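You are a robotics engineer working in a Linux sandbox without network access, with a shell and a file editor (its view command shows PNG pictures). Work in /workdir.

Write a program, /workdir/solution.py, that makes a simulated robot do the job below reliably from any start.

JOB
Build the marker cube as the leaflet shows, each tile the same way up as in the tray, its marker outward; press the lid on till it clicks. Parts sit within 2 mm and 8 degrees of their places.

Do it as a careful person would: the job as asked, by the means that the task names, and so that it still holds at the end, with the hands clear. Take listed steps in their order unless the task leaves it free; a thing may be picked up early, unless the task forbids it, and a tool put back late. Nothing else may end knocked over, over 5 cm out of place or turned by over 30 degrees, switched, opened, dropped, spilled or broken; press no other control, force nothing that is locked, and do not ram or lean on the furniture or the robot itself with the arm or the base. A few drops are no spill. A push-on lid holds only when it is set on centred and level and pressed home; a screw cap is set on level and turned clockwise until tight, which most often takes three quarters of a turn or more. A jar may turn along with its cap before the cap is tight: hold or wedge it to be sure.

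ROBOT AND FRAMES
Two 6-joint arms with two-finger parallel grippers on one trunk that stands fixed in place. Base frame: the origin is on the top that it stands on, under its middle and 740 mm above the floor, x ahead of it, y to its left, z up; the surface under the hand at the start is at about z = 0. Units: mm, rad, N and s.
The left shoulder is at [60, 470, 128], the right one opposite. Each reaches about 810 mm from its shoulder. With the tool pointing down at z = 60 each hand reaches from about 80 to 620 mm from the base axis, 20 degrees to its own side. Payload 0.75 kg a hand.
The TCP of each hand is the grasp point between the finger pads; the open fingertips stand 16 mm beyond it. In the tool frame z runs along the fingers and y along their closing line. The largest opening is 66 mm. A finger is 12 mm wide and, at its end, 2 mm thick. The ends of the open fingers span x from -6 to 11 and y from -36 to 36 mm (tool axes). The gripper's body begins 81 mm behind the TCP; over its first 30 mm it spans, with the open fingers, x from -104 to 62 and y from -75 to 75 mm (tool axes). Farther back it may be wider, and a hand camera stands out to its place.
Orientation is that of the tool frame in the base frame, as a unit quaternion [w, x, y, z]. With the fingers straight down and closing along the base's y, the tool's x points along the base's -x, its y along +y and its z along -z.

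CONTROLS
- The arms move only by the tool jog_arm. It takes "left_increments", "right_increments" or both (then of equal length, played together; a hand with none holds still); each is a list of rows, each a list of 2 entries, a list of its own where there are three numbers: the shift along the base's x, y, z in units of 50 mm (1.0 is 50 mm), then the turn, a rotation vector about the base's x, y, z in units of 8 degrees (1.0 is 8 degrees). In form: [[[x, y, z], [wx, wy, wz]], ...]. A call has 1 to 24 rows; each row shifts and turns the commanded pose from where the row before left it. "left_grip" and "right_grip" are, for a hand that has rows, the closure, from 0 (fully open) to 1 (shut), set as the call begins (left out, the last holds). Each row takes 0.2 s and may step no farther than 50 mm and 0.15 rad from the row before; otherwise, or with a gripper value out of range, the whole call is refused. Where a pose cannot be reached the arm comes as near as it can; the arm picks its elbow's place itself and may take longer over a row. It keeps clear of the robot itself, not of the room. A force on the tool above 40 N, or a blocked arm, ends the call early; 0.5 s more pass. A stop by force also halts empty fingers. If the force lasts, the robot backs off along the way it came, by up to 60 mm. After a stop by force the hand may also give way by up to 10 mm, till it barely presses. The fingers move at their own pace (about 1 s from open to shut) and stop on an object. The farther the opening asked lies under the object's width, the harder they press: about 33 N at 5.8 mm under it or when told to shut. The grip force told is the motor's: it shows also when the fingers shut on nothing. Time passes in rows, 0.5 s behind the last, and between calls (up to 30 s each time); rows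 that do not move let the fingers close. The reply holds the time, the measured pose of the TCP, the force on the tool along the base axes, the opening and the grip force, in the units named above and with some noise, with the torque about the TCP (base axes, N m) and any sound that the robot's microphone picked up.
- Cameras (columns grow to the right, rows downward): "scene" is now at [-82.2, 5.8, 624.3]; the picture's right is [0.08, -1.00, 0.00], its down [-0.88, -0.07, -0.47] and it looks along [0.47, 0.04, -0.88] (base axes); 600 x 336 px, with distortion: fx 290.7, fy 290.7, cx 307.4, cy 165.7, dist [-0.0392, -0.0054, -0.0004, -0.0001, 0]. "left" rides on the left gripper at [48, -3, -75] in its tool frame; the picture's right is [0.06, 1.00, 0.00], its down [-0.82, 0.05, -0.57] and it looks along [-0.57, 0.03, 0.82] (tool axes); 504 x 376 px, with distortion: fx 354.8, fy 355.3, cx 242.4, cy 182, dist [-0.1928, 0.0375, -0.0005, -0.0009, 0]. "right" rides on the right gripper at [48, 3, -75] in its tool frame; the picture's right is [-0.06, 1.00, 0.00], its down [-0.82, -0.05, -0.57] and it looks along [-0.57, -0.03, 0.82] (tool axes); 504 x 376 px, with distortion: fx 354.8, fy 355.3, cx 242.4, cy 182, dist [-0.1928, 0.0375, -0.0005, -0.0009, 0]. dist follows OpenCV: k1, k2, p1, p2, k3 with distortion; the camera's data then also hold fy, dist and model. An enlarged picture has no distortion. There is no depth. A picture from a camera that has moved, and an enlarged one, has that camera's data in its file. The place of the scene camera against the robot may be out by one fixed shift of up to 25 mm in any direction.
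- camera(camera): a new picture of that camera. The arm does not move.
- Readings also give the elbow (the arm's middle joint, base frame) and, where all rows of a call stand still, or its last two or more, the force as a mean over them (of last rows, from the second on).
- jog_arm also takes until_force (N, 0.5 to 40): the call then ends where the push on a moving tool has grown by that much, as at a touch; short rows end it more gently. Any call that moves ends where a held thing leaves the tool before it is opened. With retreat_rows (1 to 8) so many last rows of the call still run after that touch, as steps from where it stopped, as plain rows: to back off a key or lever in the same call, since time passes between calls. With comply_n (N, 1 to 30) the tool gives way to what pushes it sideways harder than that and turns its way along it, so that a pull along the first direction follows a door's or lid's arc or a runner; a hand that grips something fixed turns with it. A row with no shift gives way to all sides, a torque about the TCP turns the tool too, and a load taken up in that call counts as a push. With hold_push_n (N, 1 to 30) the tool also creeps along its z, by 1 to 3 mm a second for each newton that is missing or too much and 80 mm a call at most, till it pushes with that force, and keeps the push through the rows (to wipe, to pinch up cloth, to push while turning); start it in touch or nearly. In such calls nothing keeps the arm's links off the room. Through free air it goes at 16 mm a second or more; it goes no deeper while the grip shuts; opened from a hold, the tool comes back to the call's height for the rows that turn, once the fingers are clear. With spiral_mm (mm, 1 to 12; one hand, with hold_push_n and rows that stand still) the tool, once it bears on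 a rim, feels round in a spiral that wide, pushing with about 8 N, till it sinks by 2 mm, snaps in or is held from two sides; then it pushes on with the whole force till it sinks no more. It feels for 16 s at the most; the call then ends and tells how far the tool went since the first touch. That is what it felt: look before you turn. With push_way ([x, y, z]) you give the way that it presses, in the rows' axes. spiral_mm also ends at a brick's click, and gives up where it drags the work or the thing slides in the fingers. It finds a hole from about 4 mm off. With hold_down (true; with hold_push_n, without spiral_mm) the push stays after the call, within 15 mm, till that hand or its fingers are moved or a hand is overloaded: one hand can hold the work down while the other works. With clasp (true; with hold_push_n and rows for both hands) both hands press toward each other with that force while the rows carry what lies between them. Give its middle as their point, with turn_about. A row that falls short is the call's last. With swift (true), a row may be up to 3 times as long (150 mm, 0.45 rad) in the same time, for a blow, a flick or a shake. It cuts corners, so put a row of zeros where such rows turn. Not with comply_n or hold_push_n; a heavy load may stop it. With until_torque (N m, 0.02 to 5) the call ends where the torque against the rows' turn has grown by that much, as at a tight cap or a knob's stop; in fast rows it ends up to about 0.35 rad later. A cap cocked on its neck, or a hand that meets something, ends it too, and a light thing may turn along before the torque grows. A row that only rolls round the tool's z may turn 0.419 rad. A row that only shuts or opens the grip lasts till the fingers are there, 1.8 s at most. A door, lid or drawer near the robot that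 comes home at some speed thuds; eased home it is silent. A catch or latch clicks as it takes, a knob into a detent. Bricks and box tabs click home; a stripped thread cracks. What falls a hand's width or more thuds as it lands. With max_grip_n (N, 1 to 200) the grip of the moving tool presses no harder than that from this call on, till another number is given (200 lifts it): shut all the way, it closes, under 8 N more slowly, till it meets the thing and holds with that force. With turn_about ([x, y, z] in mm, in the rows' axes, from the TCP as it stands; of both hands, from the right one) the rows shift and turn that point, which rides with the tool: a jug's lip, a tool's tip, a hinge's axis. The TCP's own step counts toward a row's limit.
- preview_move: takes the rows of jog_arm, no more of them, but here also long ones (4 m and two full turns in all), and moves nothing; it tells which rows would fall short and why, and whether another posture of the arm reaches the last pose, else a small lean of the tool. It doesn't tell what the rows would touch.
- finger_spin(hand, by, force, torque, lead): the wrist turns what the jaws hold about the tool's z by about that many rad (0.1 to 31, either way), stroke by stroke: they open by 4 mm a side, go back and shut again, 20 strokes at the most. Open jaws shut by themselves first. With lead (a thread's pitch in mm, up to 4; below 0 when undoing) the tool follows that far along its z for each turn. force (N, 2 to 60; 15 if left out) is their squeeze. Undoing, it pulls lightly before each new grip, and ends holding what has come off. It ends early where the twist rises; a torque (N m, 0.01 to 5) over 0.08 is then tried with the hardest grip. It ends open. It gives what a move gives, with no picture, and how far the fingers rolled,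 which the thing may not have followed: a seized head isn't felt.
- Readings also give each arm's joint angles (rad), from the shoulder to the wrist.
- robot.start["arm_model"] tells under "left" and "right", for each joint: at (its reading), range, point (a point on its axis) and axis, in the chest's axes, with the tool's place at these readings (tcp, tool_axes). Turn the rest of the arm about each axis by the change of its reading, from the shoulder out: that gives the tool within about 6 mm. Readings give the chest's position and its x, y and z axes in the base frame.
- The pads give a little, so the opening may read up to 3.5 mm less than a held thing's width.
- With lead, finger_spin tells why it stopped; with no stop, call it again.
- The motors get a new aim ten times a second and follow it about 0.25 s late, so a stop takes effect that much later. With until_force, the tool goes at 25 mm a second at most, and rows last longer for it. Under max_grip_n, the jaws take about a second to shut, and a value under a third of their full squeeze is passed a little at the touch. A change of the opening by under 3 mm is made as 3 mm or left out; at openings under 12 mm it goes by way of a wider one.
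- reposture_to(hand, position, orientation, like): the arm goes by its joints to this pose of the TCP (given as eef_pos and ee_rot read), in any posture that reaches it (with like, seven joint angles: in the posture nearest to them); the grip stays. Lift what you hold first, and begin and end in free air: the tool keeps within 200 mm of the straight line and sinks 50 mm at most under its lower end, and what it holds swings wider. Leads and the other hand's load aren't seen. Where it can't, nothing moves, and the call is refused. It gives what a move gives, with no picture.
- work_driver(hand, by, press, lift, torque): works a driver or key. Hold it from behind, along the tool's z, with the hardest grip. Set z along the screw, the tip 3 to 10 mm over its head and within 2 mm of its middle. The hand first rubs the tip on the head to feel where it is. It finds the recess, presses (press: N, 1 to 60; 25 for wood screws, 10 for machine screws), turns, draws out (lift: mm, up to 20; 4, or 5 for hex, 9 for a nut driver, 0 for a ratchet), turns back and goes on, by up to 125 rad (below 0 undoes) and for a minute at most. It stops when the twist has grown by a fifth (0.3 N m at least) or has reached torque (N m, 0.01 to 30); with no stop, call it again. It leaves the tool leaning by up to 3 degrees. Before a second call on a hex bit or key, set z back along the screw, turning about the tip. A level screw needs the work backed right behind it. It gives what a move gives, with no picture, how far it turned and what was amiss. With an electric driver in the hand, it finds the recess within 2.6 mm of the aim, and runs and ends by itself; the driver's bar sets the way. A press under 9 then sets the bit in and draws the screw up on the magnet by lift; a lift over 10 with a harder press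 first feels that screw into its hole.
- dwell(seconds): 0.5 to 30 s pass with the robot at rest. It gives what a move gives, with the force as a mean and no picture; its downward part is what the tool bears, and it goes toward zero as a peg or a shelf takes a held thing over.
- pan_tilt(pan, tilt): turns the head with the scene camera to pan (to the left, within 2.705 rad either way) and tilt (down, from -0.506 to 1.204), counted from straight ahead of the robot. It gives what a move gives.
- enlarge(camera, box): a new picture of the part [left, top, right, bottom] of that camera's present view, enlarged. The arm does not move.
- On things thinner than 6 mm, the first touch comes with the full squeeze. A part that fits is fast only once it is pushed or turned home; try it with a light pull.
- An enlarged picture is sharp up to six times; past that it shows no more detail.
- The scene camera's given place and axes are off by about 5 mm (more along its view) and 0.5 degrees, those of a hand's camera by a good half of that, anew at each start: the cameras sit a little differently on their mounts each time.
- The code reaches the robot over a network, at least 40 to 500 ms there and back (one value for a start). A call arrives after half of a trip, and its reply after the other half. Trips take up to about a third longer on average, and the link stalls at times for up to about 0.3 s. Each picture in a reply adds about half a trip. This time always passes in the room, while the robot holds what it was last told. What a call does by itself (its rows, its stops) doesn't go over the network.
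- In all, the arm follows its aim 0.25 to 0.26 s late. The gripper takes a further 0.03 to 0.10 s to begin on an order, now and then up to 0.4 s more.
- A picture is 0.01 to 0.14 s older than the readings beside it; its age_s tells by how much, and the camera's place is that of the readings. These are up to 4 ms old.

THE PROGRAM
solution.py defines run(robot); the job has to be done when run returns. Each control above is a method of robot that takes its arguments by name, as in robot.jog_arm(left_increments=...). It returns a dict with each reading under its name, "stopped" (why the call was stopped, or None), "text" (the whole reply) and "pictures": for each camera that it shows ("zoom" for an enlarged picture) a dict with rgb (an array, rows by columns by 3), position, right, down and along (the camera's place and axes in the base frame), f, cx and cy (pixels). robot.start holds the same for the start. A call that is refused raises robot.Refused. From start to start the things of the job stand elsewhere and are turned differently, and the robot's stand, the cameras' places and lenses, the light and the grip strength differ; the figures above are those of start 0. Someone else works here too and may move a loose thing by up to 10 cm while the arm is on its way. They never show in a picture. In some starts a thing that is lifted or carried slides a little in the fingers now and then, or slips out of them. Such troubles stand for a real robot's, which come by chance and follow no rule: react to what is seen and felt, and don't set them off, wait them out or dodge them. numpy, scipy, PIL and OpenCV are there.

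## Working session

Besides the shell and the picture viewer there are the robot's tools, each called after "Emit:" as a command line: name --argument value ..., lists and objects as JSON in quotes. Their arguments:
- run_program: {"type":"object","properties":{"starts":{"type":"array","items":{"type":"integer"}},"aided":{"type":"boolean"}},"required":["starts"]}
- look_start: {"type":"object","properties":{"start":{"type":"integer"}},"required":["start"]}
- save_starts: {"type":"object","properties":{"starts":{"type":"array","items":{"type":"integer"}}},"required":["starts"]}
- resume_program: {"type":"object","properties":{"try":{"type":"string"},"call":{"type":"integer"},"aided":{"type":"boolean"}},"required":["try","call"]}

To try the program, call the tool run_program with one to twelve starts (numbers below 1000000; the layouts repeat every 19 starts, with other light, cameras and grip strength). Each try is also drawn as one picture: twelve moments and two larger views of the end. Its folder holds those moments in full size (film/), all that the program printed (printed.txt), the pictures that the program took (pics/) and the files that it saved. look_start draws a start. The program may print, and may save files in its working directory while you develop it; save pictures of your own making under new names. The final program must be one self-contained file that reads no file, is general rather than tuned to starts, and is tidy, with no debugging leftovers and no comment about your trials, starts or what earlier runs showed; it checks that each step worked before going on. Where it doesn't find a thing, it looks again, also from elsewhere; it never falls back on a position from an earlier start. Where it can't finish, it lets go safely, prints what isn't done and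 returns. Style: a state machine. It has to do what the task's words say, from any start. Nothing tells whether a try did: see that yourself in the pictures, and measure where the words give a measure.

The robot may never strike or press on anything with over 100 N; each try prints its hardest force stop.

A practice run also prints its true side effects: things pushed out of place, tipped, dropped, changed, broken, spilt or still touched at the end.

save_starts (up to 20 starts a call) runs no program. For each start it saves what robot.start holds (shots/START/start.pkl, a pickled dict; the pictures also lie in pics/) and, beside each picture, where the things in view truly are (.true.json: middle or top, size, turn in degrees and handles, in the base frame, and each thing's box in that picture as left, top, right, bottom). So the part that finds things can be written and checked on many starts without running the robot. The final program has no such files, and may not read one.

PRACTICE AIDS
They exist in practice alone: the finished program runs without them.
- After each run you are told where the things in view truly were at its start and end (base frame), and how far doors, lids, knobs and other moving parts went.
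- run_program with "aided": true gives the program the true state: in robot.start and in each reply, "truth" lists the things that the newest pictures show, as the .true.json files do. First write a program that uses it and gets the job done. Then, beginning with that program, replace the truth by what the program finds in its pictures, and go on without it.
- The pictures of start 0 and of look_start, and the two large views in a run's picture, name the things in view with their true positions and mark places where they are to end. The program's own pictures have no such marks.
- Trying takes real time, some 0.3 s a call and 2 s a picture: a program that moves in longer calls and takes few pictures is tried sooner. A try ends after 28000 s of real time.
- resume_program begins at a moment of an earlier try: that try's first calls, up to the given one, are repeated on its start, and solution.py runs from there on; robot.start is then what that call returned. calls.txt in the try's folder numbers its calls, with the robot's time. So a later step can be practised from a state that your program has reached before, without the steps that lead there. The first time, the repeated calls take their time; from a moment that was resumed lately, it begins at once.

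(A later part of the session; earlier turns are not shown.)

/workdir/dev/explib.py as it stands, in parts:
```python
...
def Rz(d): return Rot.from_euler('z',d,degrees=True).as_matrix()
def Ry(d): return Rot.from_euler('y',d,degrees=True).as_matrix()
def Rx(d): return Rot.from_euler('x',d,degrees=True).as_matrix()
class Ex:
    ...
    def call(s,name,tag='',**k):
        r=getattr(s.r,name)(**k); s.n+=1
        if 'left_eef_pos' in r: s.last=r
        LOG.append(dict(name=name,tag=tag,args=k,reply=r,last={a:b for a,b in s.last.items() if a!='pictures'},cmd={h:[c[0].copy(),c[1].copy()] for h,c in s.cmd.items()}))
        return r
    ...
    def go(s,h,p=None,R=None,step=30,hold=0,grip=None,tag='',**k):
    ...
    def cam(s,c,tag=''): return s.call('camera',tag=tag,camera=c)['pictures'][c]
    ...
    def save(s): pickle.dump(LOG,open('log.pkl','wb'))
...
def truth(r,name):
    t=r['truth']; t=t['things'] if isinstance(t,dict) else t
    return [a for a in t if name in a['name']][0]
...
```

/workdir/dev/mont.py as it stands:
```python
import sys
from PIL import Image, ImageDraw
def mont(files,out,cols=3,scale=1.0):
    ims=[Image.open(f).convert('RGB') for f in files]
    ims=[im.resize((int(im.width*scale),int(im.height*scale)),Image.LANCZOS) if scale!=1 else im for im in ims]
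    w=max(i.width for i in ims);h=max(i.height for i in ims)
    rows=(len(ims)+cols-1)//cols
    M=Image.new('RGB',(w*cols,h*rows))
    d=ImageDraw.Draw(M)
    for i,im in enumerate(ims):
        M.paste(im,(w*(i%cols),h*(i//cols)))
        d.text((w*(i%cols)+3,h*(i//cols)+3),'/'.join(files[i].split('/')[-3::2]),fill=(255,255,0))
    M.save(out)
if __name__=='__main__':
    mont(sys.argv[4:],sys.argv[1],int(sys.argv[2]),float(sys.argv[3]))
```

```bash
cd /workdir; cut -c1-130 runs/004_start0/printed.txt | head -68 | sed 's/right cmd//; s/w 65.9//'; ls runs/004_start0 runs/004_start0/pics | tr '\n' ' '
```

```text
[{'name': 'cube frame', 'centre': [155.0, -29.0, 25.0], 'size': [56.0, 56.0, 50.0], 'yaw': -120.0, 'tilt': 0, 'foot_top_z': [0.0, 
1  left cmd [200. 300. 230.] err [ 3.2 -4.1  3.6] rot [-0.11 -0.11  0.  ] F [5.3, -9.2, 5.3]  
2   [ 200. -200.  230.] err [ 1.5  0.4 -1.6] rot [-0.92  0.46  0.11] F [6.6, 11.0, 4.4]  
4   [155. -29. 150.] err [ 0.7 -7.3  2.1] rot [-0.68 -0.77  0.09] F [-3.2, -15.2, -2.7]  
7   [155. -29. 100.] err [-1.1 -2.6  7.2] rot [-0.02 -0.94 -0.02] F [0.9, 1.9, 4.6]  
{'position': array([113.1,  -4.6, 180.5]), 'right': array([0.55, 0.83, 0.01]), 'down': array([ 0.67, -0.45,  0.59]), 'along': arra
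11 ax0  [156. -29. 100.] err [-2.4 -3.2  5.6] rot [-0.02 -0.94 -0.02] F [-1.5, -3.9, 2.4]  
12 ax0  [157. -29. 100.] err [-2.2 -3.4  5.2] rot [-0.02 -0.94 -0.02] F [-2.1, -5.6, 1.9]  
13 ax0  [158. -29. 100.] err [-2.1 -3.5  4.9] rot [-0.13 -0.92 -0.02] F [-1.6, -3.7, 3.2]  
14 ax0  [159. -29. 100.] err [-3.  -3.6  4.6] rot [-0.13 -0.92 -0.02] F [-1.1, -4.0, 3.1]  
15 ax0  [160. -29. 100.] err [-3.5 -4.   3.3] rot [-0.24 -0.89 -0.02] F [-2.6, -7.5, 0.7]  
16 ax0  [161. -29. 100.] err [-2.6 -4.6  2.1] rot [-0.46 -0.83 -0.02] F [-2.9, -12.7, -0.7]  
17 ax0  [162. -29. 100.] err [-2.7 -4.4  1.5] rot [-0.46 -0.83 -0.02] F [-3.8, -12.6, -1.2]  
18 ax0  [163. -29. 100.] err [-2.2 -4.4  1.8] rot [-0.46 -0.83 -0.02] F [-4.7, -15.5, -2.8]  
19 ax0  [162. -29. 100.] err [-1.1 -4.2  1.9] rot [-0.46 -0.83 -0.02] F [-2.4, -12.7, 0.0]  
20 ax0  [161. -29. 100.] err [-0.9 -3.9  1.6] rot [-0.49 -0.94  0.09] F [0.7, -1.9, 2.6]  
21 ax0  [160. -29. 100.] err [ 0.  -4.   1.5] rot [-0.49 -0.94  0.09] F [-1.1, -3.4, 1.9]  
22 ax0  [159. -29. 100.] err [-0.7 -3.6  1.2] rot [-0.49 -0.94  0.09] F [0.7, 0.5, 2.4]  
23 ax0  [158. -29. 100.] err [-0.2 -3.5  1.1] rot [-0.49 -0.94  0.09] F [0.5, 3.4, 2.1]  
24 ax0  [157. -29. 100.] err [ 0.  -3.4  1.1] rot [-0.49 -0.94  0.09] F [-0.1, -2.6, 0.2]  
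25 ax0  [156. -29. 100.] err [-0.4 -2.8  1. ] rot [-0.46 -0.83 -0.02] F [0.5, -0.6, 1.7]  
26 ax0  [155. -29. 100.] err [ 0.1 -2.8  0.8] rot [-0.57 -0.8  -0.02] F [1.6, 5.2, 2.6]  
27 ax0  [154. -29. 100.] err [-0.5 -3.   0.3] rot [-0.57 -0.8  -0.02] F [2.5, 6.8, 3.4]  
28 ax0  [153. -29. 100.] err [ 0.1 -3.1  0. ] rot [-0.71 -0.88 -0.02] F [2.0, 6.7, 2.7]  
29 ax0  [152. -29. 100.] err [-0.4 -3.   0. ] rot [-0.71 -0.88 -0.02] F [3.4, 6.5, 2.7]  
30 ax0  [151. -29. 100.] err [-0.7 -3.  -0.5] rot [-0.71 -0.88 -0.02] F [1.2, 8.0, 3.3]  
31 ax0  [152. -29. 100.] err [-1.8 -3.  -0.7] rot [-0.71 -0.88 -0.02] F [0.6, 6.0, 2.5]  
32 ax0  [153. -29. 100.] err [-2.7 -3.2 -0.9] rot [-0.71 -0.88 -0.02] F [-0.1, 3.3, 1.1]  
33 ax0  [154. -29. 100.] err [-3.5 -3.4 -1. ] rot [-0.82 -0.85 -0.02] F [-0.3, 3.1, 1.8]  
34 ax0  [155. -29. 100.] err [-3.2 -3.7 -1.3] rot [-0.82 -0.85 -0.02] F [-1.0, -1.1, 1.0]  
35 ax1  [155. -28. 100.] err [-3.1 -4.7 -1.3] rot [-0.82 -0.85 -0.02] F [-3.1, -7.5, -1.7]  
36 ax1  [155. -27. 100.] err [-2.2 -6.  -1.1] rot [-0.82 -0.85 -0.02] F [-2.9, -10.7, -2.6]  
37 ax1  [155. -26. 100.] err [-1.7 -5.4  0.6] rot [-0.46 -0.83 -0.02] F [-3.5, -14.4, -3.0]  
38 ax1  [155. -25. 100.] err [-1.6 -5.2  2. ] rot [-0.38 -0.97 -0.02] F [-3.3, -15.5, -2.5]  
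39 ax1  [155. -24. 100.] err [-1.2 -4.9  1.9] rot [-0.49 -0.94 -0.13] F [-3.1, -15.4, -2.1]  
40 ax1  [155. -23. 100.] err [-1.  -5.   1.7] rot [-0.49 -0.94 -0.13] F [-2.3, -15.3, -2.4]  
41 ax1  [155. -22. 100.] err [-0.9 -5.6  1.7] rot [-0.38 -0.97 -0.02] F [-2.4, -14.2, -1.7]  
42 ax1  [155. -21. 100.] err [-0.4 -4.9  1.9] rot [-0.38 -0.97 -0.02] F [-3.5, -15.8, -3.0]  
43 ax1  [155. -22. 100.] err [-0.5 -3.7  1.9] rot [-0.38 -0.97 -0.02] F [-1.3, -5.8, -0.8]  
44 ax1  [155. -23. 100.] err [-0.5 -2.7  1.8] rot [-0.38 -0.97 -0.02] F [0.5, 0.7, 3.1]  
45 ax1  [155. -24. 100.] err [-1.1 -2.6  0.6] rot [-0.6  -0.91 -0.02] F [2.1, 6.9, 3.8]  
46 ax1  [155. -25. 100.] err [-1.3 -2.7 -1.2] rot [-0.71 -0.88 -0.02] F [1.1, 8.0, 3.6]  
47 ax1  [155. -26. 100.] err [-1.6 -2.7 -2.6] rot [-0.93 -0.82 -0.02] F [1.5, 7.6, 3.0]  
48 ax1  [155. -27. 100.] err [-1.6 -3.  -3.6] rot [-1.15 -0.76 -0.02] F [2.0, 10.6, 1.5]  
49 ax1  [155. -28. 100.] err [-1.6 -2.1 -4.5] rot [-1.15 -0.76 -0.02] F [1.9, 10.2, 2.7]  
50 ax1  [155. -29. 100.] err [-2.1 -2.3 -5.7] rot [-1.37 -0.7  -0.02] F [1.6, 12.3, 1.7]  
51 ax1  [155. -30. 100.] err [-2.3 -2.8 -7.6] rot [-1.48 -0.67 -0.02] F [2.6, 13.0, 1.0]  
52 ax1  [155. -31. 100.] err [-1.9 -3.5 -9.1] rot [-1.85 -0.69 -0.02] F [1.8, 14.5, 0.6]  
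53 ax1  [155. -32. 100.] err [-1.9 -2.7 -9.1] rot [-1.85 -0.69 -0.02] F [2.3, 13.1, -0.3]  
54 ax1  [155. -33. 100.] err [ -2.1  -2.6 -10.2] rot [-1.93 -0.55 -0.02] F [2.0, 15.5, 0.3]  
55 ax1  [155. -32. 100.] err [ -2.1  -3.7 -10.1] rot [-1.93 -0.55 -0.02] F [0.5, 6.0, -2.5]  
56 ax1  [155. -31. 100.] err [-2.  -4.7 -9.9] rot [-1.93 -0.55 -0.02] F [-0.6, 0.2, -4.1]  
57 ax1  [155. -30. 100.] err [-1.8 -5.3 -9. ] rot [-1.85 -0.69 -0.02] F [-1.6, -5.0, -5.5]  
58 ax1  [155. -29. 100.] err [-1.6 -5.4 -7.7] rot [-1.59 -0.64 -0.02] F [-1.2, -6.0, -4.7]  
59 ax2  [155. -29. 101.] err [-1.5 -5.1 -8.3] rot [-1.59 -0.64 -0.02] F [-2.0, -5.1, -4.9]  
60 ax2  [155. -29. 102.] err [-1.5 -5.2 -9. ] rot [-1.59 -0.64 -0.02] F [-1.9, -5.1, -5.1]  
61 ax2  [155. -29. 103.] err [-1.5 -5.4 -9.2] rot [-1.71 -0.61 -0.02] F [-1.2, -6.0, -5.1]  
62 ax2  [155. -29. 104.] err [-1.4 -5.3 -9.1] rot [-1.74 -0.72 -0.02] F [-0.9, -4.9, -5.5]  
63 ax2  [155. -29. 105.] err [-1.4 -5.2 -9.8] rot [-1.71 -0.61 -0.02] F [-0.2, 2.7, -3.0]  
64 ax2  [155. -29. 106.] err [ -1.5  -5.2 -10.6] rot [-1.74 -0.72 -0.02] F [-1.0, -1.2, -4.8]  
65 ax2  [155. -29. 107.] err [ -1.6  -5.9 -11.4] rot [-1.93 -0.55 -0.02] F [0.0, -1.3, -5.3]  
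66 ax2  [155. -29. 108.] err [ -1.3  -5.9 -10.8] rot [-1.93 -0.55 -0.02] F [-1.2, -4.0, -6.4]  
67 ax2  [155. -29. 107.] err [-1.2 -5.8 -9.4] rot [-1.93 -0.55 -0.02] F [-1.7, -1.8, -4.2]  
68 ax2  [155. -29. 106.] err [-1.3 -5.1 -8. ] rot [-1.85 -0.69 -0.02] F [0.3, 8.0, 0.2]  
69 ax2  [155. -29. 105.] err [-1.2 -5.  -6.8] rot [-1.85 -0.69 -0.02] F [0.3, 0.1, -1.8]  
70 ax2  [155. -29. 104.] err [-1.1 -4.1 -5.7] rot [-1.62 -0.75 -0.02] F [2.2, 8.9, 0.5]  
71 ax2  [155. -29. 103.] err [-0.9 -3.6 -4.7] rot [-1.37 -0.7  -0.02] F [1.9, 10.2, 2.1]  
72 ax2  [155. -29. 102.] err [-0.8 -3.4 -4.1] rot [-1.26 -0.73 -0.02] F [0.8, 7.4, 1.8]  
runs/004_start0: calls.txt film film.png log.pkl pics printed.txt solution.py  runs/004_start0/pics: 000_left.json 000_left.png 000_right.json 000_right.png 000_scene.json 000_scene.png 006_right.json 006_right.png 007_scene.json 007_scene.png 009_right.json 009_right.png 010_scene.json 010_scene.png 011_zoom.json 011_zoom.png 104_right.json 104_right.png 105_zoom.json 105_zoom.png 107_right.json 107_right.png 109_zoom.json 109_zoom.png 111_right.json 111_right.png 112_zoom.json 112_zoom.png 115_right.json 115_right.png 116_zoom.json 116_zoom.png 
```

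```bash
cd /workdir; P=runs/004_start0/pics
python3 dev/mont.py dev/a.png 3 1 $P/006_right.png $P/009_right.png $P/011_zoom.png $P/010_scene.png $P/105_zoom.png $P/109_zoom.png $P/112_zoom.png $P/116_zoom.png $P/104_right.png; sed -n 9p runs/004_start0/printed.txt;  grep position runs/004_start0/printed.txt
```

```text
13 ax0 right cmd [158. -29. 100.] err [-2.1 -3.5  4.9] rot [-0.13 -0.92 -0.02] F [-1.6, -3.7, 3.2] w 65.9 
{'position': array([113.1,  -4.6, 180.5]), 'right': array([0.55, 0.83, 0.01]), 'down': array([ 0.67, -0.45,  0.59]), 'along': array([ 0.49, -0.32, -0.81]), 'f': 742.4, 'cx': 233.5, 'cy': 411.8, 'age_s': 0.027, 'rgb': (376, 504, 3)}
```

View /workdir/dev/a.png

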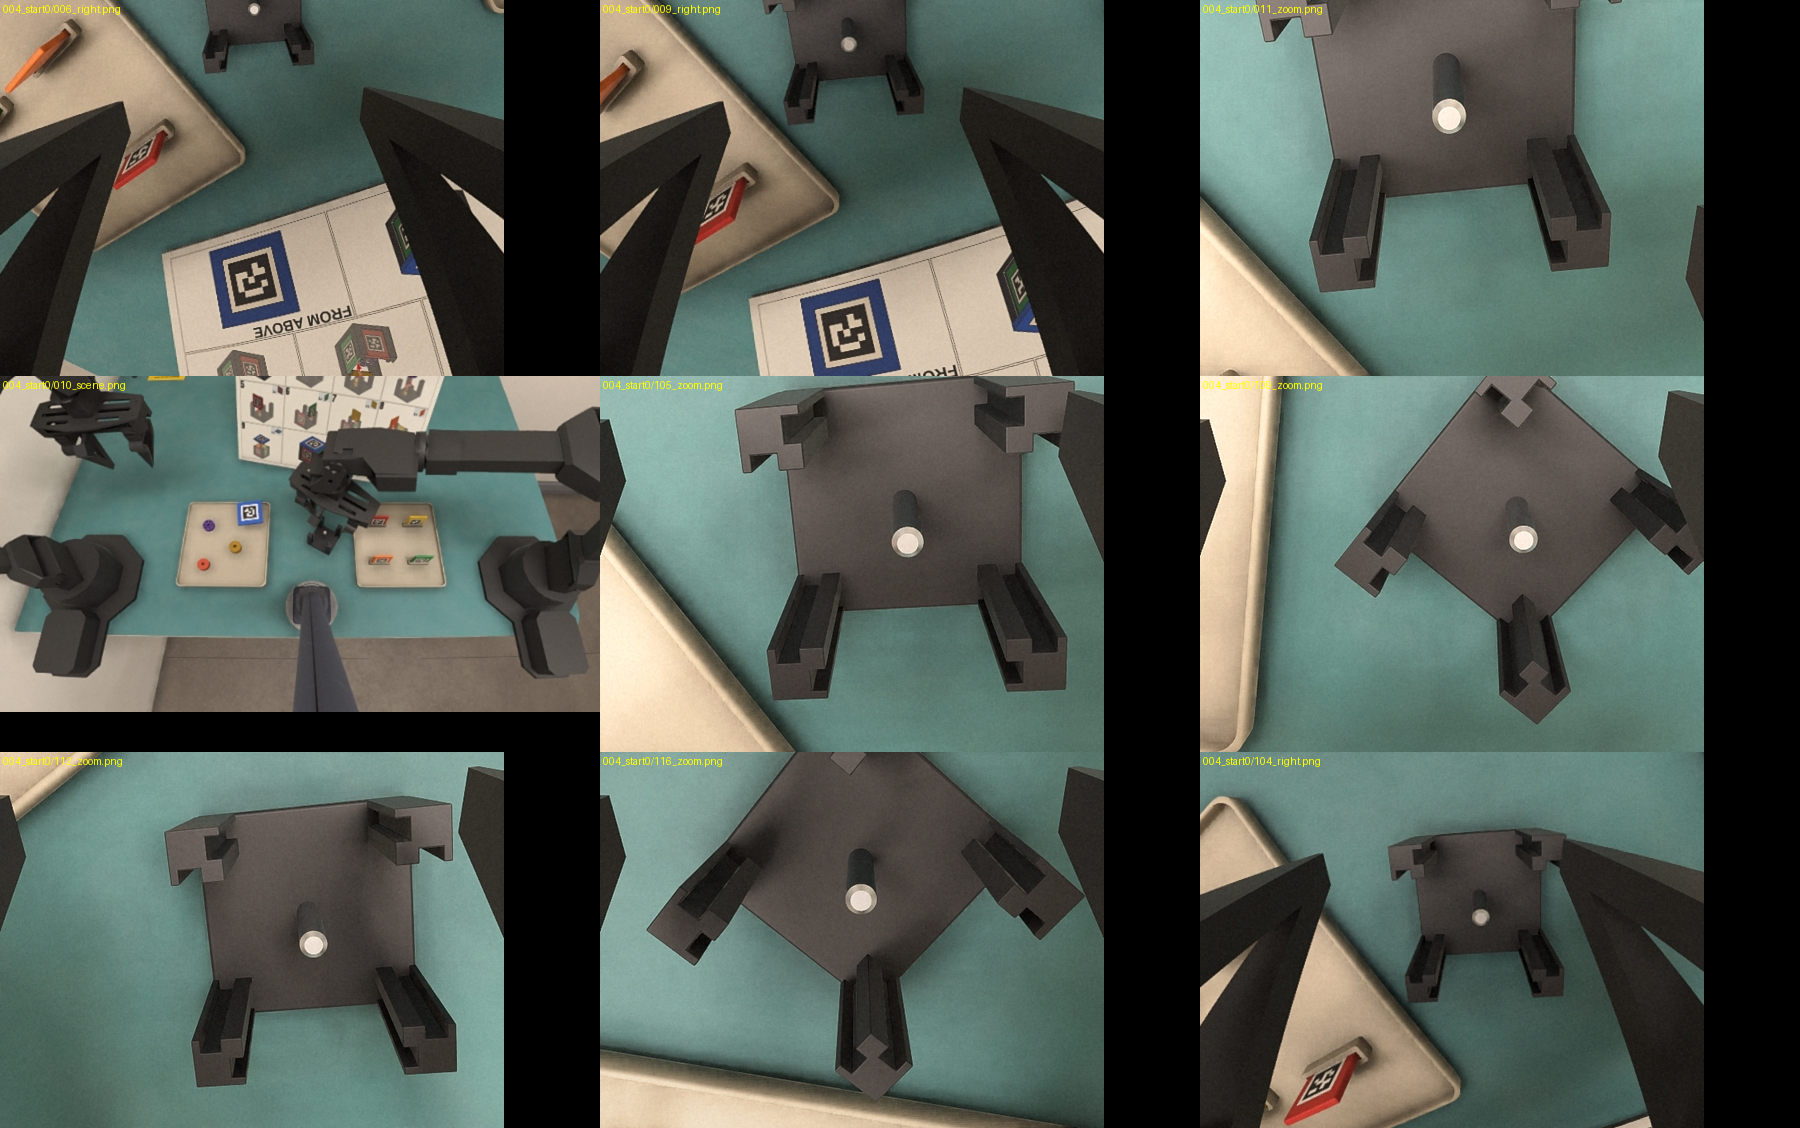

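```bash
cd /workdir; cat > dev/kin.py <<'E'
import numpy as np
from scipy.spatial.transform import Rotation as Rot
J=[0,1,3,4,5,6]
class Kin:
    def __init__(s,m,chest=np.array([0,0,128.])):
        s.q0=np.array(m['at'])[J]; s.P=np.array(m['point'])[J]+chest; A=np.array(m['axis'])[J]; s.A=A/np.linalg.norm(A,axis=1)[:,None]
        s.t=np.array(m['tcp'])+chest; u,_,v=np.linalg.svd(np.array(m['tool_axes']).T); s.R=u@v
    def fk(s,q,jac=False):
        R=np.eye(3);t=np.zeros(3);ax=[];pt=[]
        for i in range(6):
            ax.append(R@s.A[i]);pt.append(R@s.P[i]+t)
            Ri=Rot.from_rotvec(s.A[i]*(q[i]-s.q0[i])).as_matrix()
            t=t+R@(s.P[i]-Ri@s.P[i]);R=R@Ri
        p=R@s.t+t
        if jac: return p,R@s.R,np.array([np.r_[np.cross(a,p-b),a] for a,b in zip(ax,pt)]).T
        return p,R@s.R
    def ik(s,p,R,q):
        q=np.array(q,float)
        for _ in range(30):
            pp,RR,Jm=s.fk(q,True)
            e=np.r_[p-pp,Rot.from_matrix(R@RR.T).as_rotvec()]
            d=np.linalg.solve(Jm,e); q+=d*min(1,0.3/max(1e-9,abs(d).max()))
            if abs(d).max()<1e-8:break
        return q
E
cat > dev/an1.py <<'E'
import pickle,sys; sys.path.insert(0,'dev')
from kin import *; from explib import q2R
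L=pickle.load(open('runs/004_start0/log.pkl','rb'))
st=pickle.load(open('shots/0/start.pkl','rb'))
K=Kin(st['arm_model']['right'])
for i,l in enumerate(L):
    if l['name']!='jog_arm' or 'right_increments' not in l['args']: continue
    r=l['reply'];q=np.array(r['right_joint angles'])[J]
    p,R=K.fk(q)
    qc=K.ik(*l['cmd']['right'],q)
    if i<10 or i%3==0 or i>82: print(i,l['tag'],'%.1f'%r['clock'],(p-r['right_eef_pos']).round(1),'q',(q*1000).round(0),'cmd-q',((qc-q)*1000).round(0))
E
python3 dev/an1.py
```

```text
1  4.0 [ 0.3 -0.2 -0.1] q [1089. -168. 1758.   -2. 1569. 1087.] cmd-q [  3. -14.   9.   3. -11.   4.]
3  7.9 [-0.4 -0.   0.3] q [1361.  312. 1403.  -14. 1435. 1883.] cmd-q [ -2.  20. -22.  15.  -7.  -2.]
6  10.3 [-0.1 -0.1 -0.3] q [1367.  351. 1499.  -16. 1288. 1894.] cmd-q [ -8.  18.  -5.  17. -10. -13.]
12 ax0 15.2 [ 0.4 -0.3 -0.1] q [1361.  353. 1503.  -16. 1285. 1890.] cmd-q [ -9.  18. -12.  17.  -6. -15.]
15 ax0 18.5 [ 0.1  0.1 -0.4] q [1356.  360. 1503.  -16. 1285. 1883.] cmd-q [-10.  13. -15.  17.  -5. -15.]
18 ax0 21.8 [-0.1 -0.2 -0.1] q [1351.  361. 1501.  -16. 1285. 1878.] cmd-q [ -8.  13. -14.  17.  -4. -12.]
21 ax0 25.1 [0.4 0.2 0.3] q [1356.  363. 1499.  -16. 1285. 1883.] cmd-q [ -6.   9.  -9.  17.  -6. -11.]
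24 ax0 28.4 [-0.  -0.1 -0.1] q [1363.  363. 1501.  -16. 1283. 1890.] cmd-q [ -7.   7.  -8.  17.  -5. -11.]
27 ax0 31.6 [ 0.1 -0.2  0.1] q [1368.  363. 1504.  -16. 1283. 1895.] cmd-q [ -5.   5.  -7.  17.  -6. -10.]
30 ax0 34.9 [-0.1  0.2  0.2] q [1375.  363. 1506.  -16. 1281. 1902.] cmd-q [-10.   4.  -8.  17.  -4. -14.]
33 ax0 38.1 [-0.3 -0.   0.2] q [1372.  363. 1508.  -17. 1281. 1899.] cmd-q [-13.   6. -14.  18.  -3. -18.]
36 ax1 41.4 [ 0.3 -0.1  0.3] q [1368.  363. 1501.  -17. 1283. 1897.] cmd-q [ -8.  16. -22.  18.   0. -15.]
39 ax1 44.7 [ 0.2 -0.4  0. ] q [1368.  372. 1484.  -17. 1290. 1897.] cmd-q [ -7.  16. -20.  18.  -1. -13.]
42 ax1 48.0 [ 0.3  0.2 -0. ] q [1368.  380. 1471.  -17. 1293. 1897.] cmd-q [ -6.  12. -12.  18.  -2. -13.]
45 ax1 51.2 [-0.3 -0.1 -0.1] q [1370.  380. 1482.  -17. 1290. 1897.] cmd-q [-10.   2.  -8.  18.  -5. -14.]
48 ax1 54.5 [-0.4  0.2  0.3] q [1370.  380. 1492.  -17. 1286. 1897.] cmd-q [-11.  -8.  -3.  18.  -6. -15.]
51 ax1 57.9 [-0.   0.4  0. ] q [1368.  379. 1511.  -17. 1279. 1895.] cmd-q [-10. -16.  -7.  18.  -5. -15.]
54 ax1 61.2 [0.3 0.1 0.2] q [1367.  377. 1517.  -17. 1278. 1895.] cmd-q [-10. -17.  -8.  18.  -6. -15.]
57 ax1 64.5 [ 0.  -0.1 -0.5] q [1367.  377. 1511.  -17. 1281. 1895.] cmd-q [ -8.  -8. -17.  18.  -3. -14.]
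60 ax2 67.8 [0.  0.4 0.3] q [1367.  375. 1506.  -17. 1286. 1895.] cmd-q [ -8.  -9. -17.  18.   1. -14.]
63 ax2 71.1 [-0.1 -0.3 -0.4] q [1367.  375. 1503.  -17. 1293. 1895.] cmd-q [ -8. -12. -20.  18.   2. -14.]
66 ax2 74.3 [-0.4  0.3 -0.4] q [1367.  374. 1497.  -17. 1302. 1895.] cmd-q [ -8. -11. -17.  18.  -4. -14.]
69 ax2 77.6 [-0.2 -0.1  0. ] q [1367.  372. 1496.  -17. 1297. 1894.] cmd-q [ -8.  -7.  -9.  18.  -7. -13.]
72 ax2 80.9 [-0.5 -0.2 -0.2] q [1367.  372. 1499.  -17. 1285. 1894.] cmd-q [ -8.  -4.  -7.  18.  -4. -13.]
75 ax2 84.2 [-0.4 -0.2 -0.1] q [1367.  372. 1510.  -17. 1276. 1894.] cmd-q [ -8.  -1. -12.  18.  -4. -13.]
78 ax2 87.7 [-0.3  0.2  0. ] q [1367.  372. 1511.  -17. 1274. 1894.] cmd-q [ -8.   0. -11.  18.  -5. -13.]
81 ax2 91.0 [-0.1  0.2 -0.5] q [1367.  372. 1511.  -17. 1278. 1894.] cmd-q [ -8.  -3. -17.  18.  -0. -13.]
85  101.3 [ 0.1  0.2 -0.1] q [1267.  365. 1607.  347. 1150. 1655.] cmd-q [-15. -24.  -1.  30.  -2. -28.]
88  104.5 [-0.1  0.5 -0.1] q [1262.  435. 1447.  290. 1449.  953.] cmd-q [  0.  26. -34.   4.  18. -13.]
91  107.7 [0.3 0.2 0.2] q [1314.  527. 1297.  106. 1653.  272.] cmd-q [  8.  19. -26. -12.  10.  -5.]
94  113.2 [ 0.5  0.4 -0. ] q [1312.  283. 1726.  204.  885. 2515.] cmd-q [ -2. -31.  15.  25. -30. -22.]
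```

```bash
cd /workdir; python3 - <<'E'
from PIL import Image
import numpy as np
im=np.array(Image.open('runs/004_start0/pics/112_zoom.png').convert('RGB')).astype(float)
im=(np.clip(im/160,0,1)**0.7*255).astype(np.uint8)
Image.fromarray(im[30:350,150:470]).resize((1280,1280),Image.BICUBIC).save('dev/a.png')
E
cat runs/004_start0/pics/112_zoom.json
```

```text
{"position": [136.6, -64.9, 181.9], "right": [-0.8306, 0.5567, -0.0144], "down": [0.5343, 0.804, 0.2607], "along": [0.1567, 0.2089, -0.9653], "f": 654.0, "cx": 236.1, "cy": 196.9, "age_s": 0.022}
```

View /workdir/dev/a.png

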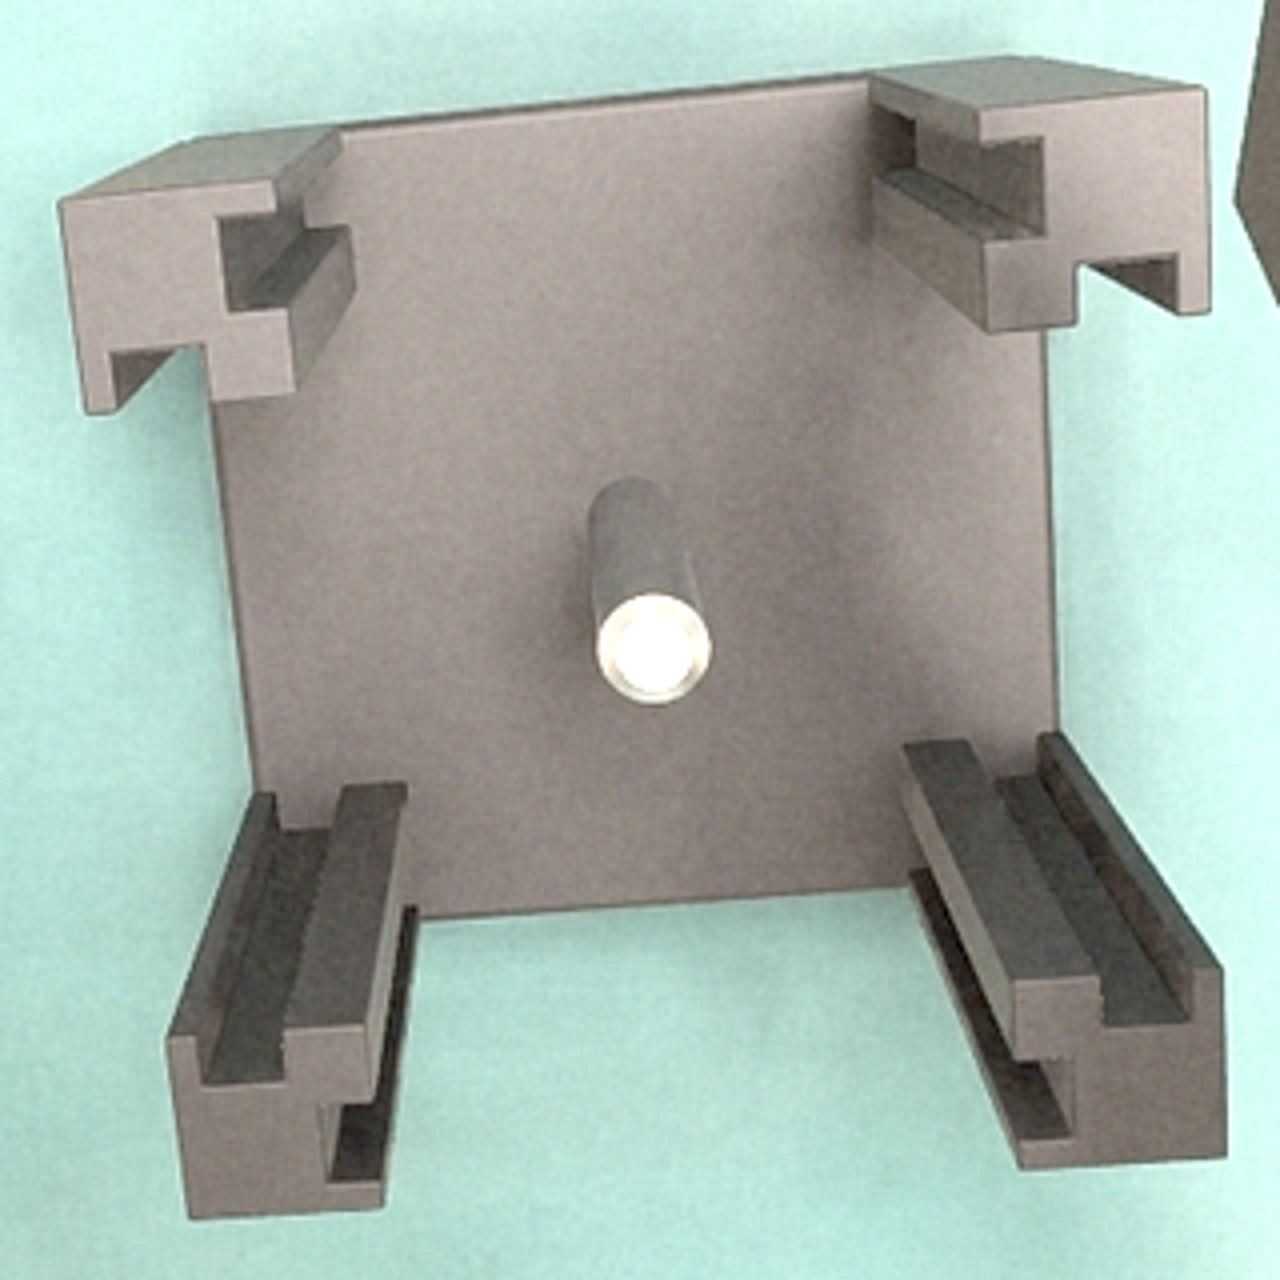

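```bash
cd /workdir; python3 - <<'E'
import numpy as np,cv2,json
np.set_printoptions(precision=2,suppress=True)
c=json.load(open('runs/004_start0/pics/112_zoom.json'))
f=lambda p:(np.array(p,float)+0.5)/4-0.5+[150,30]
P=f([(60,203),(1205,88),(1227,1155),(190,1218)])
X=np.array([[-28,28],[28,28],[28,-28],[-28,-28]],float)
H,_=cv2.findHomography(P,X)
pts=[(273,181),(277,211),(218,217),(228,312),(287,307),(295,394),(213,402),(205,344),(110,354),(116,411),(87,413),
(978,109),(980,141),(1044,135),(1046,236),(985,242),(987,331),(1077,323),(1076,265),(1175,256),(1177,315),(1208,312),
(169,1037),(195,1036),(202,1086),(286,1082),(283,1029),(364,1025),(372,1102),(320,1105),(328,1184),(381,1181),(383,1207)]
print(cv2.perspectiveTransform(f(pts)[None],H)[0].T)
K=np.array([[c['f'],0,c['cx']],[0,c['f'],c['cy']],[0,0,1]])
ok,r,t=cv2.solvePnP(np.c_[X,[50]*4],P,K,None,flags=cv2.SOLVEPNP_IPPE)
R=cv2.Rodrigues(r)[0];C=-R.T@t.ravel();print(C)
def ray(p):
    d=R.T@np.linalg.inv(K)@np.r_[f(p),1];return d
def atz(p,z):d=ray(p);return C+d*(z-C[2])/d[2]
def at(p,i,v):d=ray(p);return C+d*(v-C[i])/d[i]
print('inner block foot',at((407,783),0,-17),at((903,745),0,17),at((343,786),1,-17))
print('pin',at((654,648),1,0),at((596,648),1,0),at((712,648),1,0),at((615,655),1,0),at((691,655),1,0))
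print('foot', at((1005,56),0,28), at((190,140),0,-28))
E
```

```text
[[-17.21 -17.17 -20.15 -20.19 -17.19 -17.26 -21.47 -21.54 -26.43 -26.49
  -27.99  17.28  17.31  20.36  20.29  17.35  17.27  21.63  21.67  26.41
   26.44  27.92 -27.88 -26.45 -26.41 -21.79 -21.62 -17.21 -17.23 -20.08
  -20.13 -17.2  -17.24]
 [ 28.03  26.54  26.53  21.76  21.73  17.3   17.27  20.26  20.21  17.27
   17.3   28.09  26.55  26.53  21.65  21.64  17.26  17.24  20.1   20.08
   17.18  17.19 -17.18 -17.22 -20.17 -20.26 -17.16 -17.25 -21.77 -21.74
  -26.46 -26.48 -28.04]]
[ -1.43 -15.2  -88.01]
inner block foot [-17.    -7.9   55.72] [ 17.    -7.67 146.95] [   3.14  -17.   -122.26]
pin [   82.45     0.   -5684.85] [  238.51     0.   -6586.92] [  -34.96     0.   -5006.14] [-2258.15     0.   75966.94] [    49.43      0.   -50281.3 ]
foot [ 28.   -75.03 177.28] [-28.   -41.69  46.55]
```

```bash
cd /workdir; python3 - <<'E'
import numpy as np,cv2,json
np.set_printoptions(precision=2,suppress=True)
c=json.load(open('runs/004_start0/pics/112_zoom.json'))
f=lambda p:(np.array(p,float)+0.5)/4-0.5+[150,30]
P=f([(60,203),(1205,88),(1227,1155),(190,1218)])
X=np.array([[-28,28],[28,28],[28,-28],[-28,-28]],float)
K=np.array([[c['f'],0,c['cx']],[0,c['f'],c['cy']],[0,0,1]])
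ok,r,t=cv2.solvePnP(np.c_[X,[0]*4],P,K,None,flags=cv2.SOLVEPNP_ITERATIVE)
R=cv2.Rodrigues(r)[0];C=-R.T@t.ravel()+[0,0,50];print(C)
def ray(p):
    d=R.T@np.linalg.inv(K)@np.r_[f(p),1];return d
def at(p,i,v):d=ray(p);return C+d*(v-C[i])/d[i]
print('inner block foot',at((407,783),0,-17.2),at((903,745),0,17.2),at((343,786),1,-17.2))
print('pin',at((654,648),1,0),at((596,648),1,0),at((712,648),1,0),at((615,655),1,0),at((691,655),1,0))
print('foot', at((1005,56),0,28), at((190,140),0,-28))
E
```

```text
[ -2.8   37.23 181.1 ]
inner block foot [-17.2  -17.37   6.39] [ 17.2  -17.56   5.78] [-21.7  -17.2    6.48]
pin [-0.02  0.   40.57] [-3.19  0.   39.55] [ 3.11  0.   41.57] [-2.18  0.   41.39] [ 1.91  0.   42.68]
foot [28.   27.48 -7.08] [-28.    27.81   0.47]
```

```bash
cd /workdir; cat > dev/an1.py <<'E'
import pickle,sys; sys.path.insert(0,'dev')
from kin import *; from explib import q2R
import matplotlib
E
python3 dev/an1.py; cat > dev/an1.py <<'E'
import pickle,sys; sys.path.insert(0,'dev')
from kin import *; from explib import q2R
import cv2
L=pickle.load(open('runs/004_start0/log.pkl','rb'))
st=pickle.load(open('shots/0/start.pkl','rb'))
K=Kin(st['arm_model']['right'])
D=[];T=[];Q=[];QC=[]
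for i,l in enumerate(L):
    if l['name']!='jog_arm' or 'right_increments' not in l['args']: continue
    r=l['reply'];q=np.array(r['right_joint angles'])[J]
    p,R,Jm=K.fk(q,True)
    qc=K.ik(*l['cmd']['right'],q)
    tau=Jm.T@np.r_[np.array(r['right_wrist_force'])/1000,r['right_moment']]
    D.append((qc-q)*1000);T.append(tau);Q.append(q*1000);QC.append(qc*1000)
    if i<11 or i>82: print(i,D[-1].round(0),tau.round(2))
D,T,Q,QC=map(np.array,(D,T,Q,QC))
for j in range(6):
    a=np.polyfit(D[3:-4,j],T[3:-4,j],1); print(j,'kp',-a[0]*1000,'zero at',-a[1]/a[0],'res',np.std(np.polyval(a,D[3:-4,j])-T[3:-4,j]),'range',T[3:-4,j].min(),T[3:-4,j].max())
from plot import plot
plot([[ (Q[2:-4,j]-Q[2,j]),(QC[2:-4,j]-Q[2,j]), -T[2:-4,j]*10] for j in range(6)],'dev/a.png')
E
cat > dev/plot.py <<'E'
import numpy as np,cv2
def plot(panels,out,W=1100,H=170):
    im=np.full((H*len(panels),W,3),255,np.uint8)
    cols=[(200,0,0),(0,0,220),(0,150,0),(0,150,200),(150,0,150),(80,80,80)]
    for k,P in enumerate(panels):
        P=[(np.arange(len(p)),np.array(p)) if not isinstance(p,tuple) else p for p in P]
        lo=min(np.nanmin(p[1]) for p in P);hi=max(np.nanmax(p[1]) for p in P)+1e-9
        x0=min(min(p[0]) for p in P);x1=max(max(p[0]) for p in P)
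        f=lambda x,y:np.c_[60+(np.array(x)-x0)/(x1-x0)*(W-70),k*H+H-8-(np.array(y)-lo)/(hi-lo)*(H-16)].astype(np.int32)
        if lo<0<hi: cv2.polylines(im,[f([x0,x1],[0,0])],False,(200,200,200))
        for c,p in zip(cols,P):
            pts=f(*p);cv2.polylines(im,[pts],False,c,1,cv2.LINE_AA)
            for a in pts: cv2.circle(im,tuple(map(int,a)),2,c,-1)
        cv2.putText(im,'%.1f'%hi,(2,k*H+15),0,0.45,(0,0,0));cv2.putText(im,'%.1f'%lo,(2,k*H+H-5),0,0.45,(0,0,0));cv2.line(im,(0,k*H),(W,k*H),(0,0,0))
    cv2.imwrite(out,im)
E
python3 dev/an1.py
```

```text
1 [  3. -14.   9.   3. -11.   4.] [-0.21  0.16 -3.72 -0.05 -2.32 -0.01]
3 [ -2.  20. -22.  15.  -7.  -2.] [-0.09  0.97  4.72  0.15  3.25  0.03]
6 [ -8.  18.  -5.  17. -10. -13.] [-0.22 -1.88 -1.69  0.01 -0.19 -0.  ]
10 [-11.  19. -10.  17.  -7. -15.] [ 0.23 -0.91  0.55  0.28  0.89  0.06]
85 [-15. -24.  -1.  30.  -2. -28.] [-0.6   0.02 -4.84  0.38 -3.25 -0.03]
88 [  0.  26. -34.   4.  18. -13.] [ 0.66  0.57  4.21 -0.26  2.7   0.02]
91 [  8.  19. -26. -12.  10.  -5.] [-0.18  1.07  4.49 -0.27  2.7   0.03]
94 [ -2. -31.  15.  25. -30. -22.] [-0.83  0.49 -4.48  0.17 -2.94  0.03]
0 kp 88.68137092033629 zero at -8.066292781362455 res 0.25122594848104896 range -0.8648708647647825 0.6321732393498241
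1 kp 22.179608743673068 zero at 4.546536460423932 res 1.2179309216199001 range -1.6322546615279785 2.709918762222953
2 kp 470.8658859931884 zero at -11.838536447798846 res 1.3585586582852558 range -4.431164716686871 5.323294568646671
3 kp 2.0959508063862233 zero at 52.034222760040834 res 0.14842152310321333 range -0.3703992907158028 0.3699018230871924
4 kp -315.4527500684362 zero at -3.8821072429426855 res 1.31018979297423 range -2.8528121357359595 3.126878987190553
5 kp 10.37550715421805 zero at -12.284648508107008 res 0.024325731807489055 range -0.04574545220772983 0.10758958799657925Traceback (most recent call last):
  File "/workdir/dev/an1.py", line 3, in <module>
    import matplotlib
ModuleNotFoundError: No module named 'matplotlib'
```

View /workdir/dev/a.png

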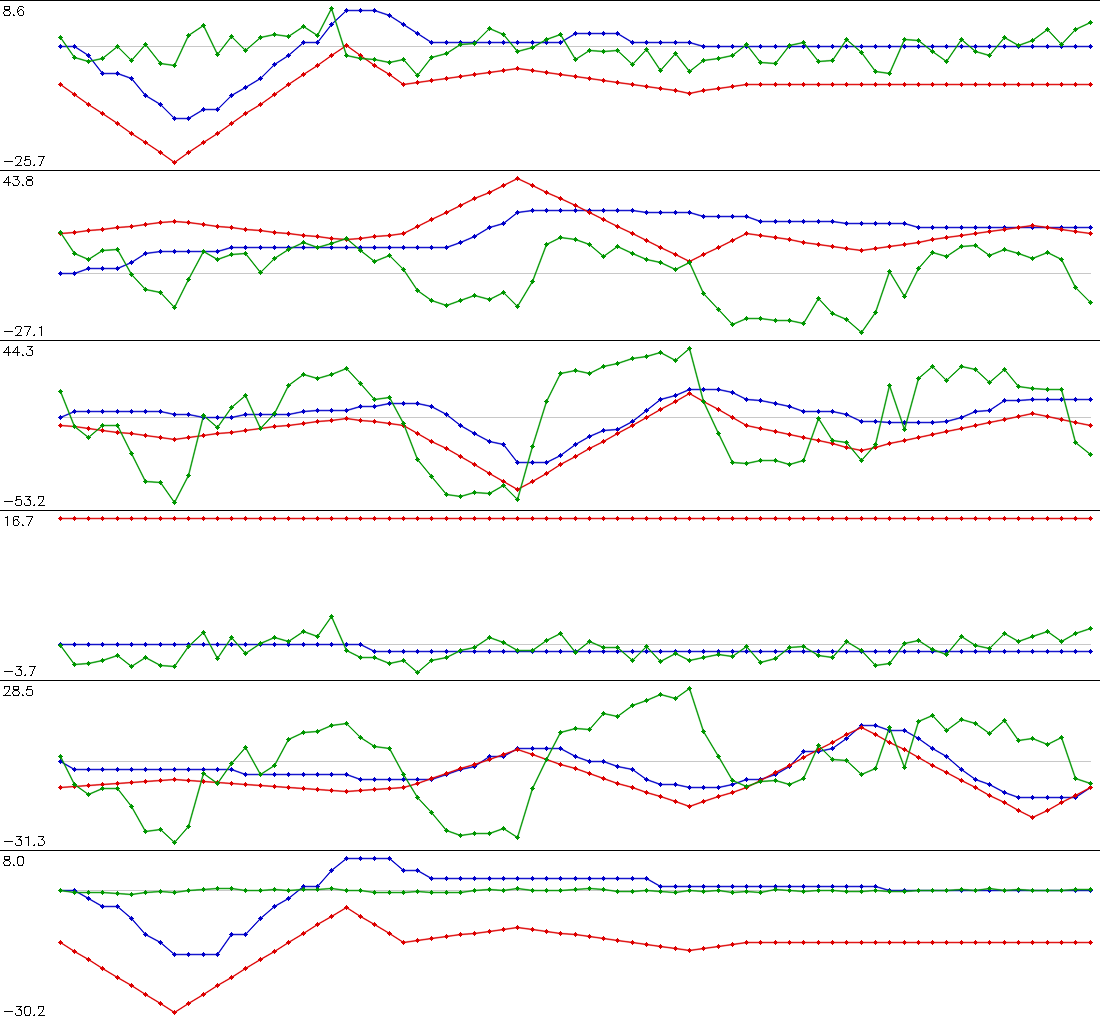

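```bash
cd /workdir
cat > dev/e2.py <<'E'
def run(robot):
    e=Ex(robot)
    try:
        F=np.array(truth(robot.start,'frame')['centre'])
        e.go('left',[200,300,230]); 
        h='right'
        R0=e.cmd[h][1]
        r=e.call('preview_move',right_increments=[[[0,0,0],[0,0,0]]]); print(r['text'])
        r=e.call('preview_move',right_increments=[[[20,0,0],[0,0,0]]]); print(r['text'])
        e.go(h,[200,-200,230],hold=5)
        P=np.array([F[0]+10,F[1],100])
        e.go(h,P,hold=5)
        for k in range(3):
            e.go(h,P+[0,-40,0],tag='loop');e.go(h,P+[40,-40,0],tag='loop');e.go(h,P+[40,-40,40],tag='loop');e.go(h,P+[0,0,40],tag='loop');e.go(h,P,hold=5,tag='HOME')
        e.cam(h,'f')
        for k in range(3):
            e.go(h,P+[0,-40,0],tag='loop2');e.go(h,P+[0,-20,0],tag='loop2');e.go(h,P+[0,-10,0],tag='loop2');e.go(h,P,hold=5,tag='HOME')
        e.cam(h,'f')
        for k in range(3):
            e.go(h,P+[0,-40,0],tag='loop3');e.cam(h,'f');e.go(h,P,hold=5,tag='HOME');e.cam(h,'f')
        for k in range(3):
            e.go(h,P,Rz(30)@R0,tag='turn');e.go(h,P,R0,hold=5,tag='HOME')
        e.cam(h,'f')
        for k in range(2):
            e.go(h,P+[0,-40,0],tag='loop4');e.go('left',tag='other');e.go(h,P,hold=5,tag='HOME')
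        for k in range(2):
            e.go(h,P+[0,-40,0],tag='loop5');e.call('dwell',seconds=1);e.go(h,P,hold=5,tag='HOME')
        for k in range(2):
            e.go(h,P+[0,-40,0],tag='loop6',until_force=30);e.go(h,P,hold=5,tag='HOME')
        for a in (Rx(5),Rx(-5),Ry(5),Ry(-5)):
            e.go(h,P,a@R0,tag='tilt',hold=5);e.cam(h,'f');e.go(h,P,R0,hold=5,tag='HOME');e.cam(h,'f')
    finally:
        e.save()
E
cat dev/explib.py dev/e2.py > solution.py
```

```text
(no output)
```

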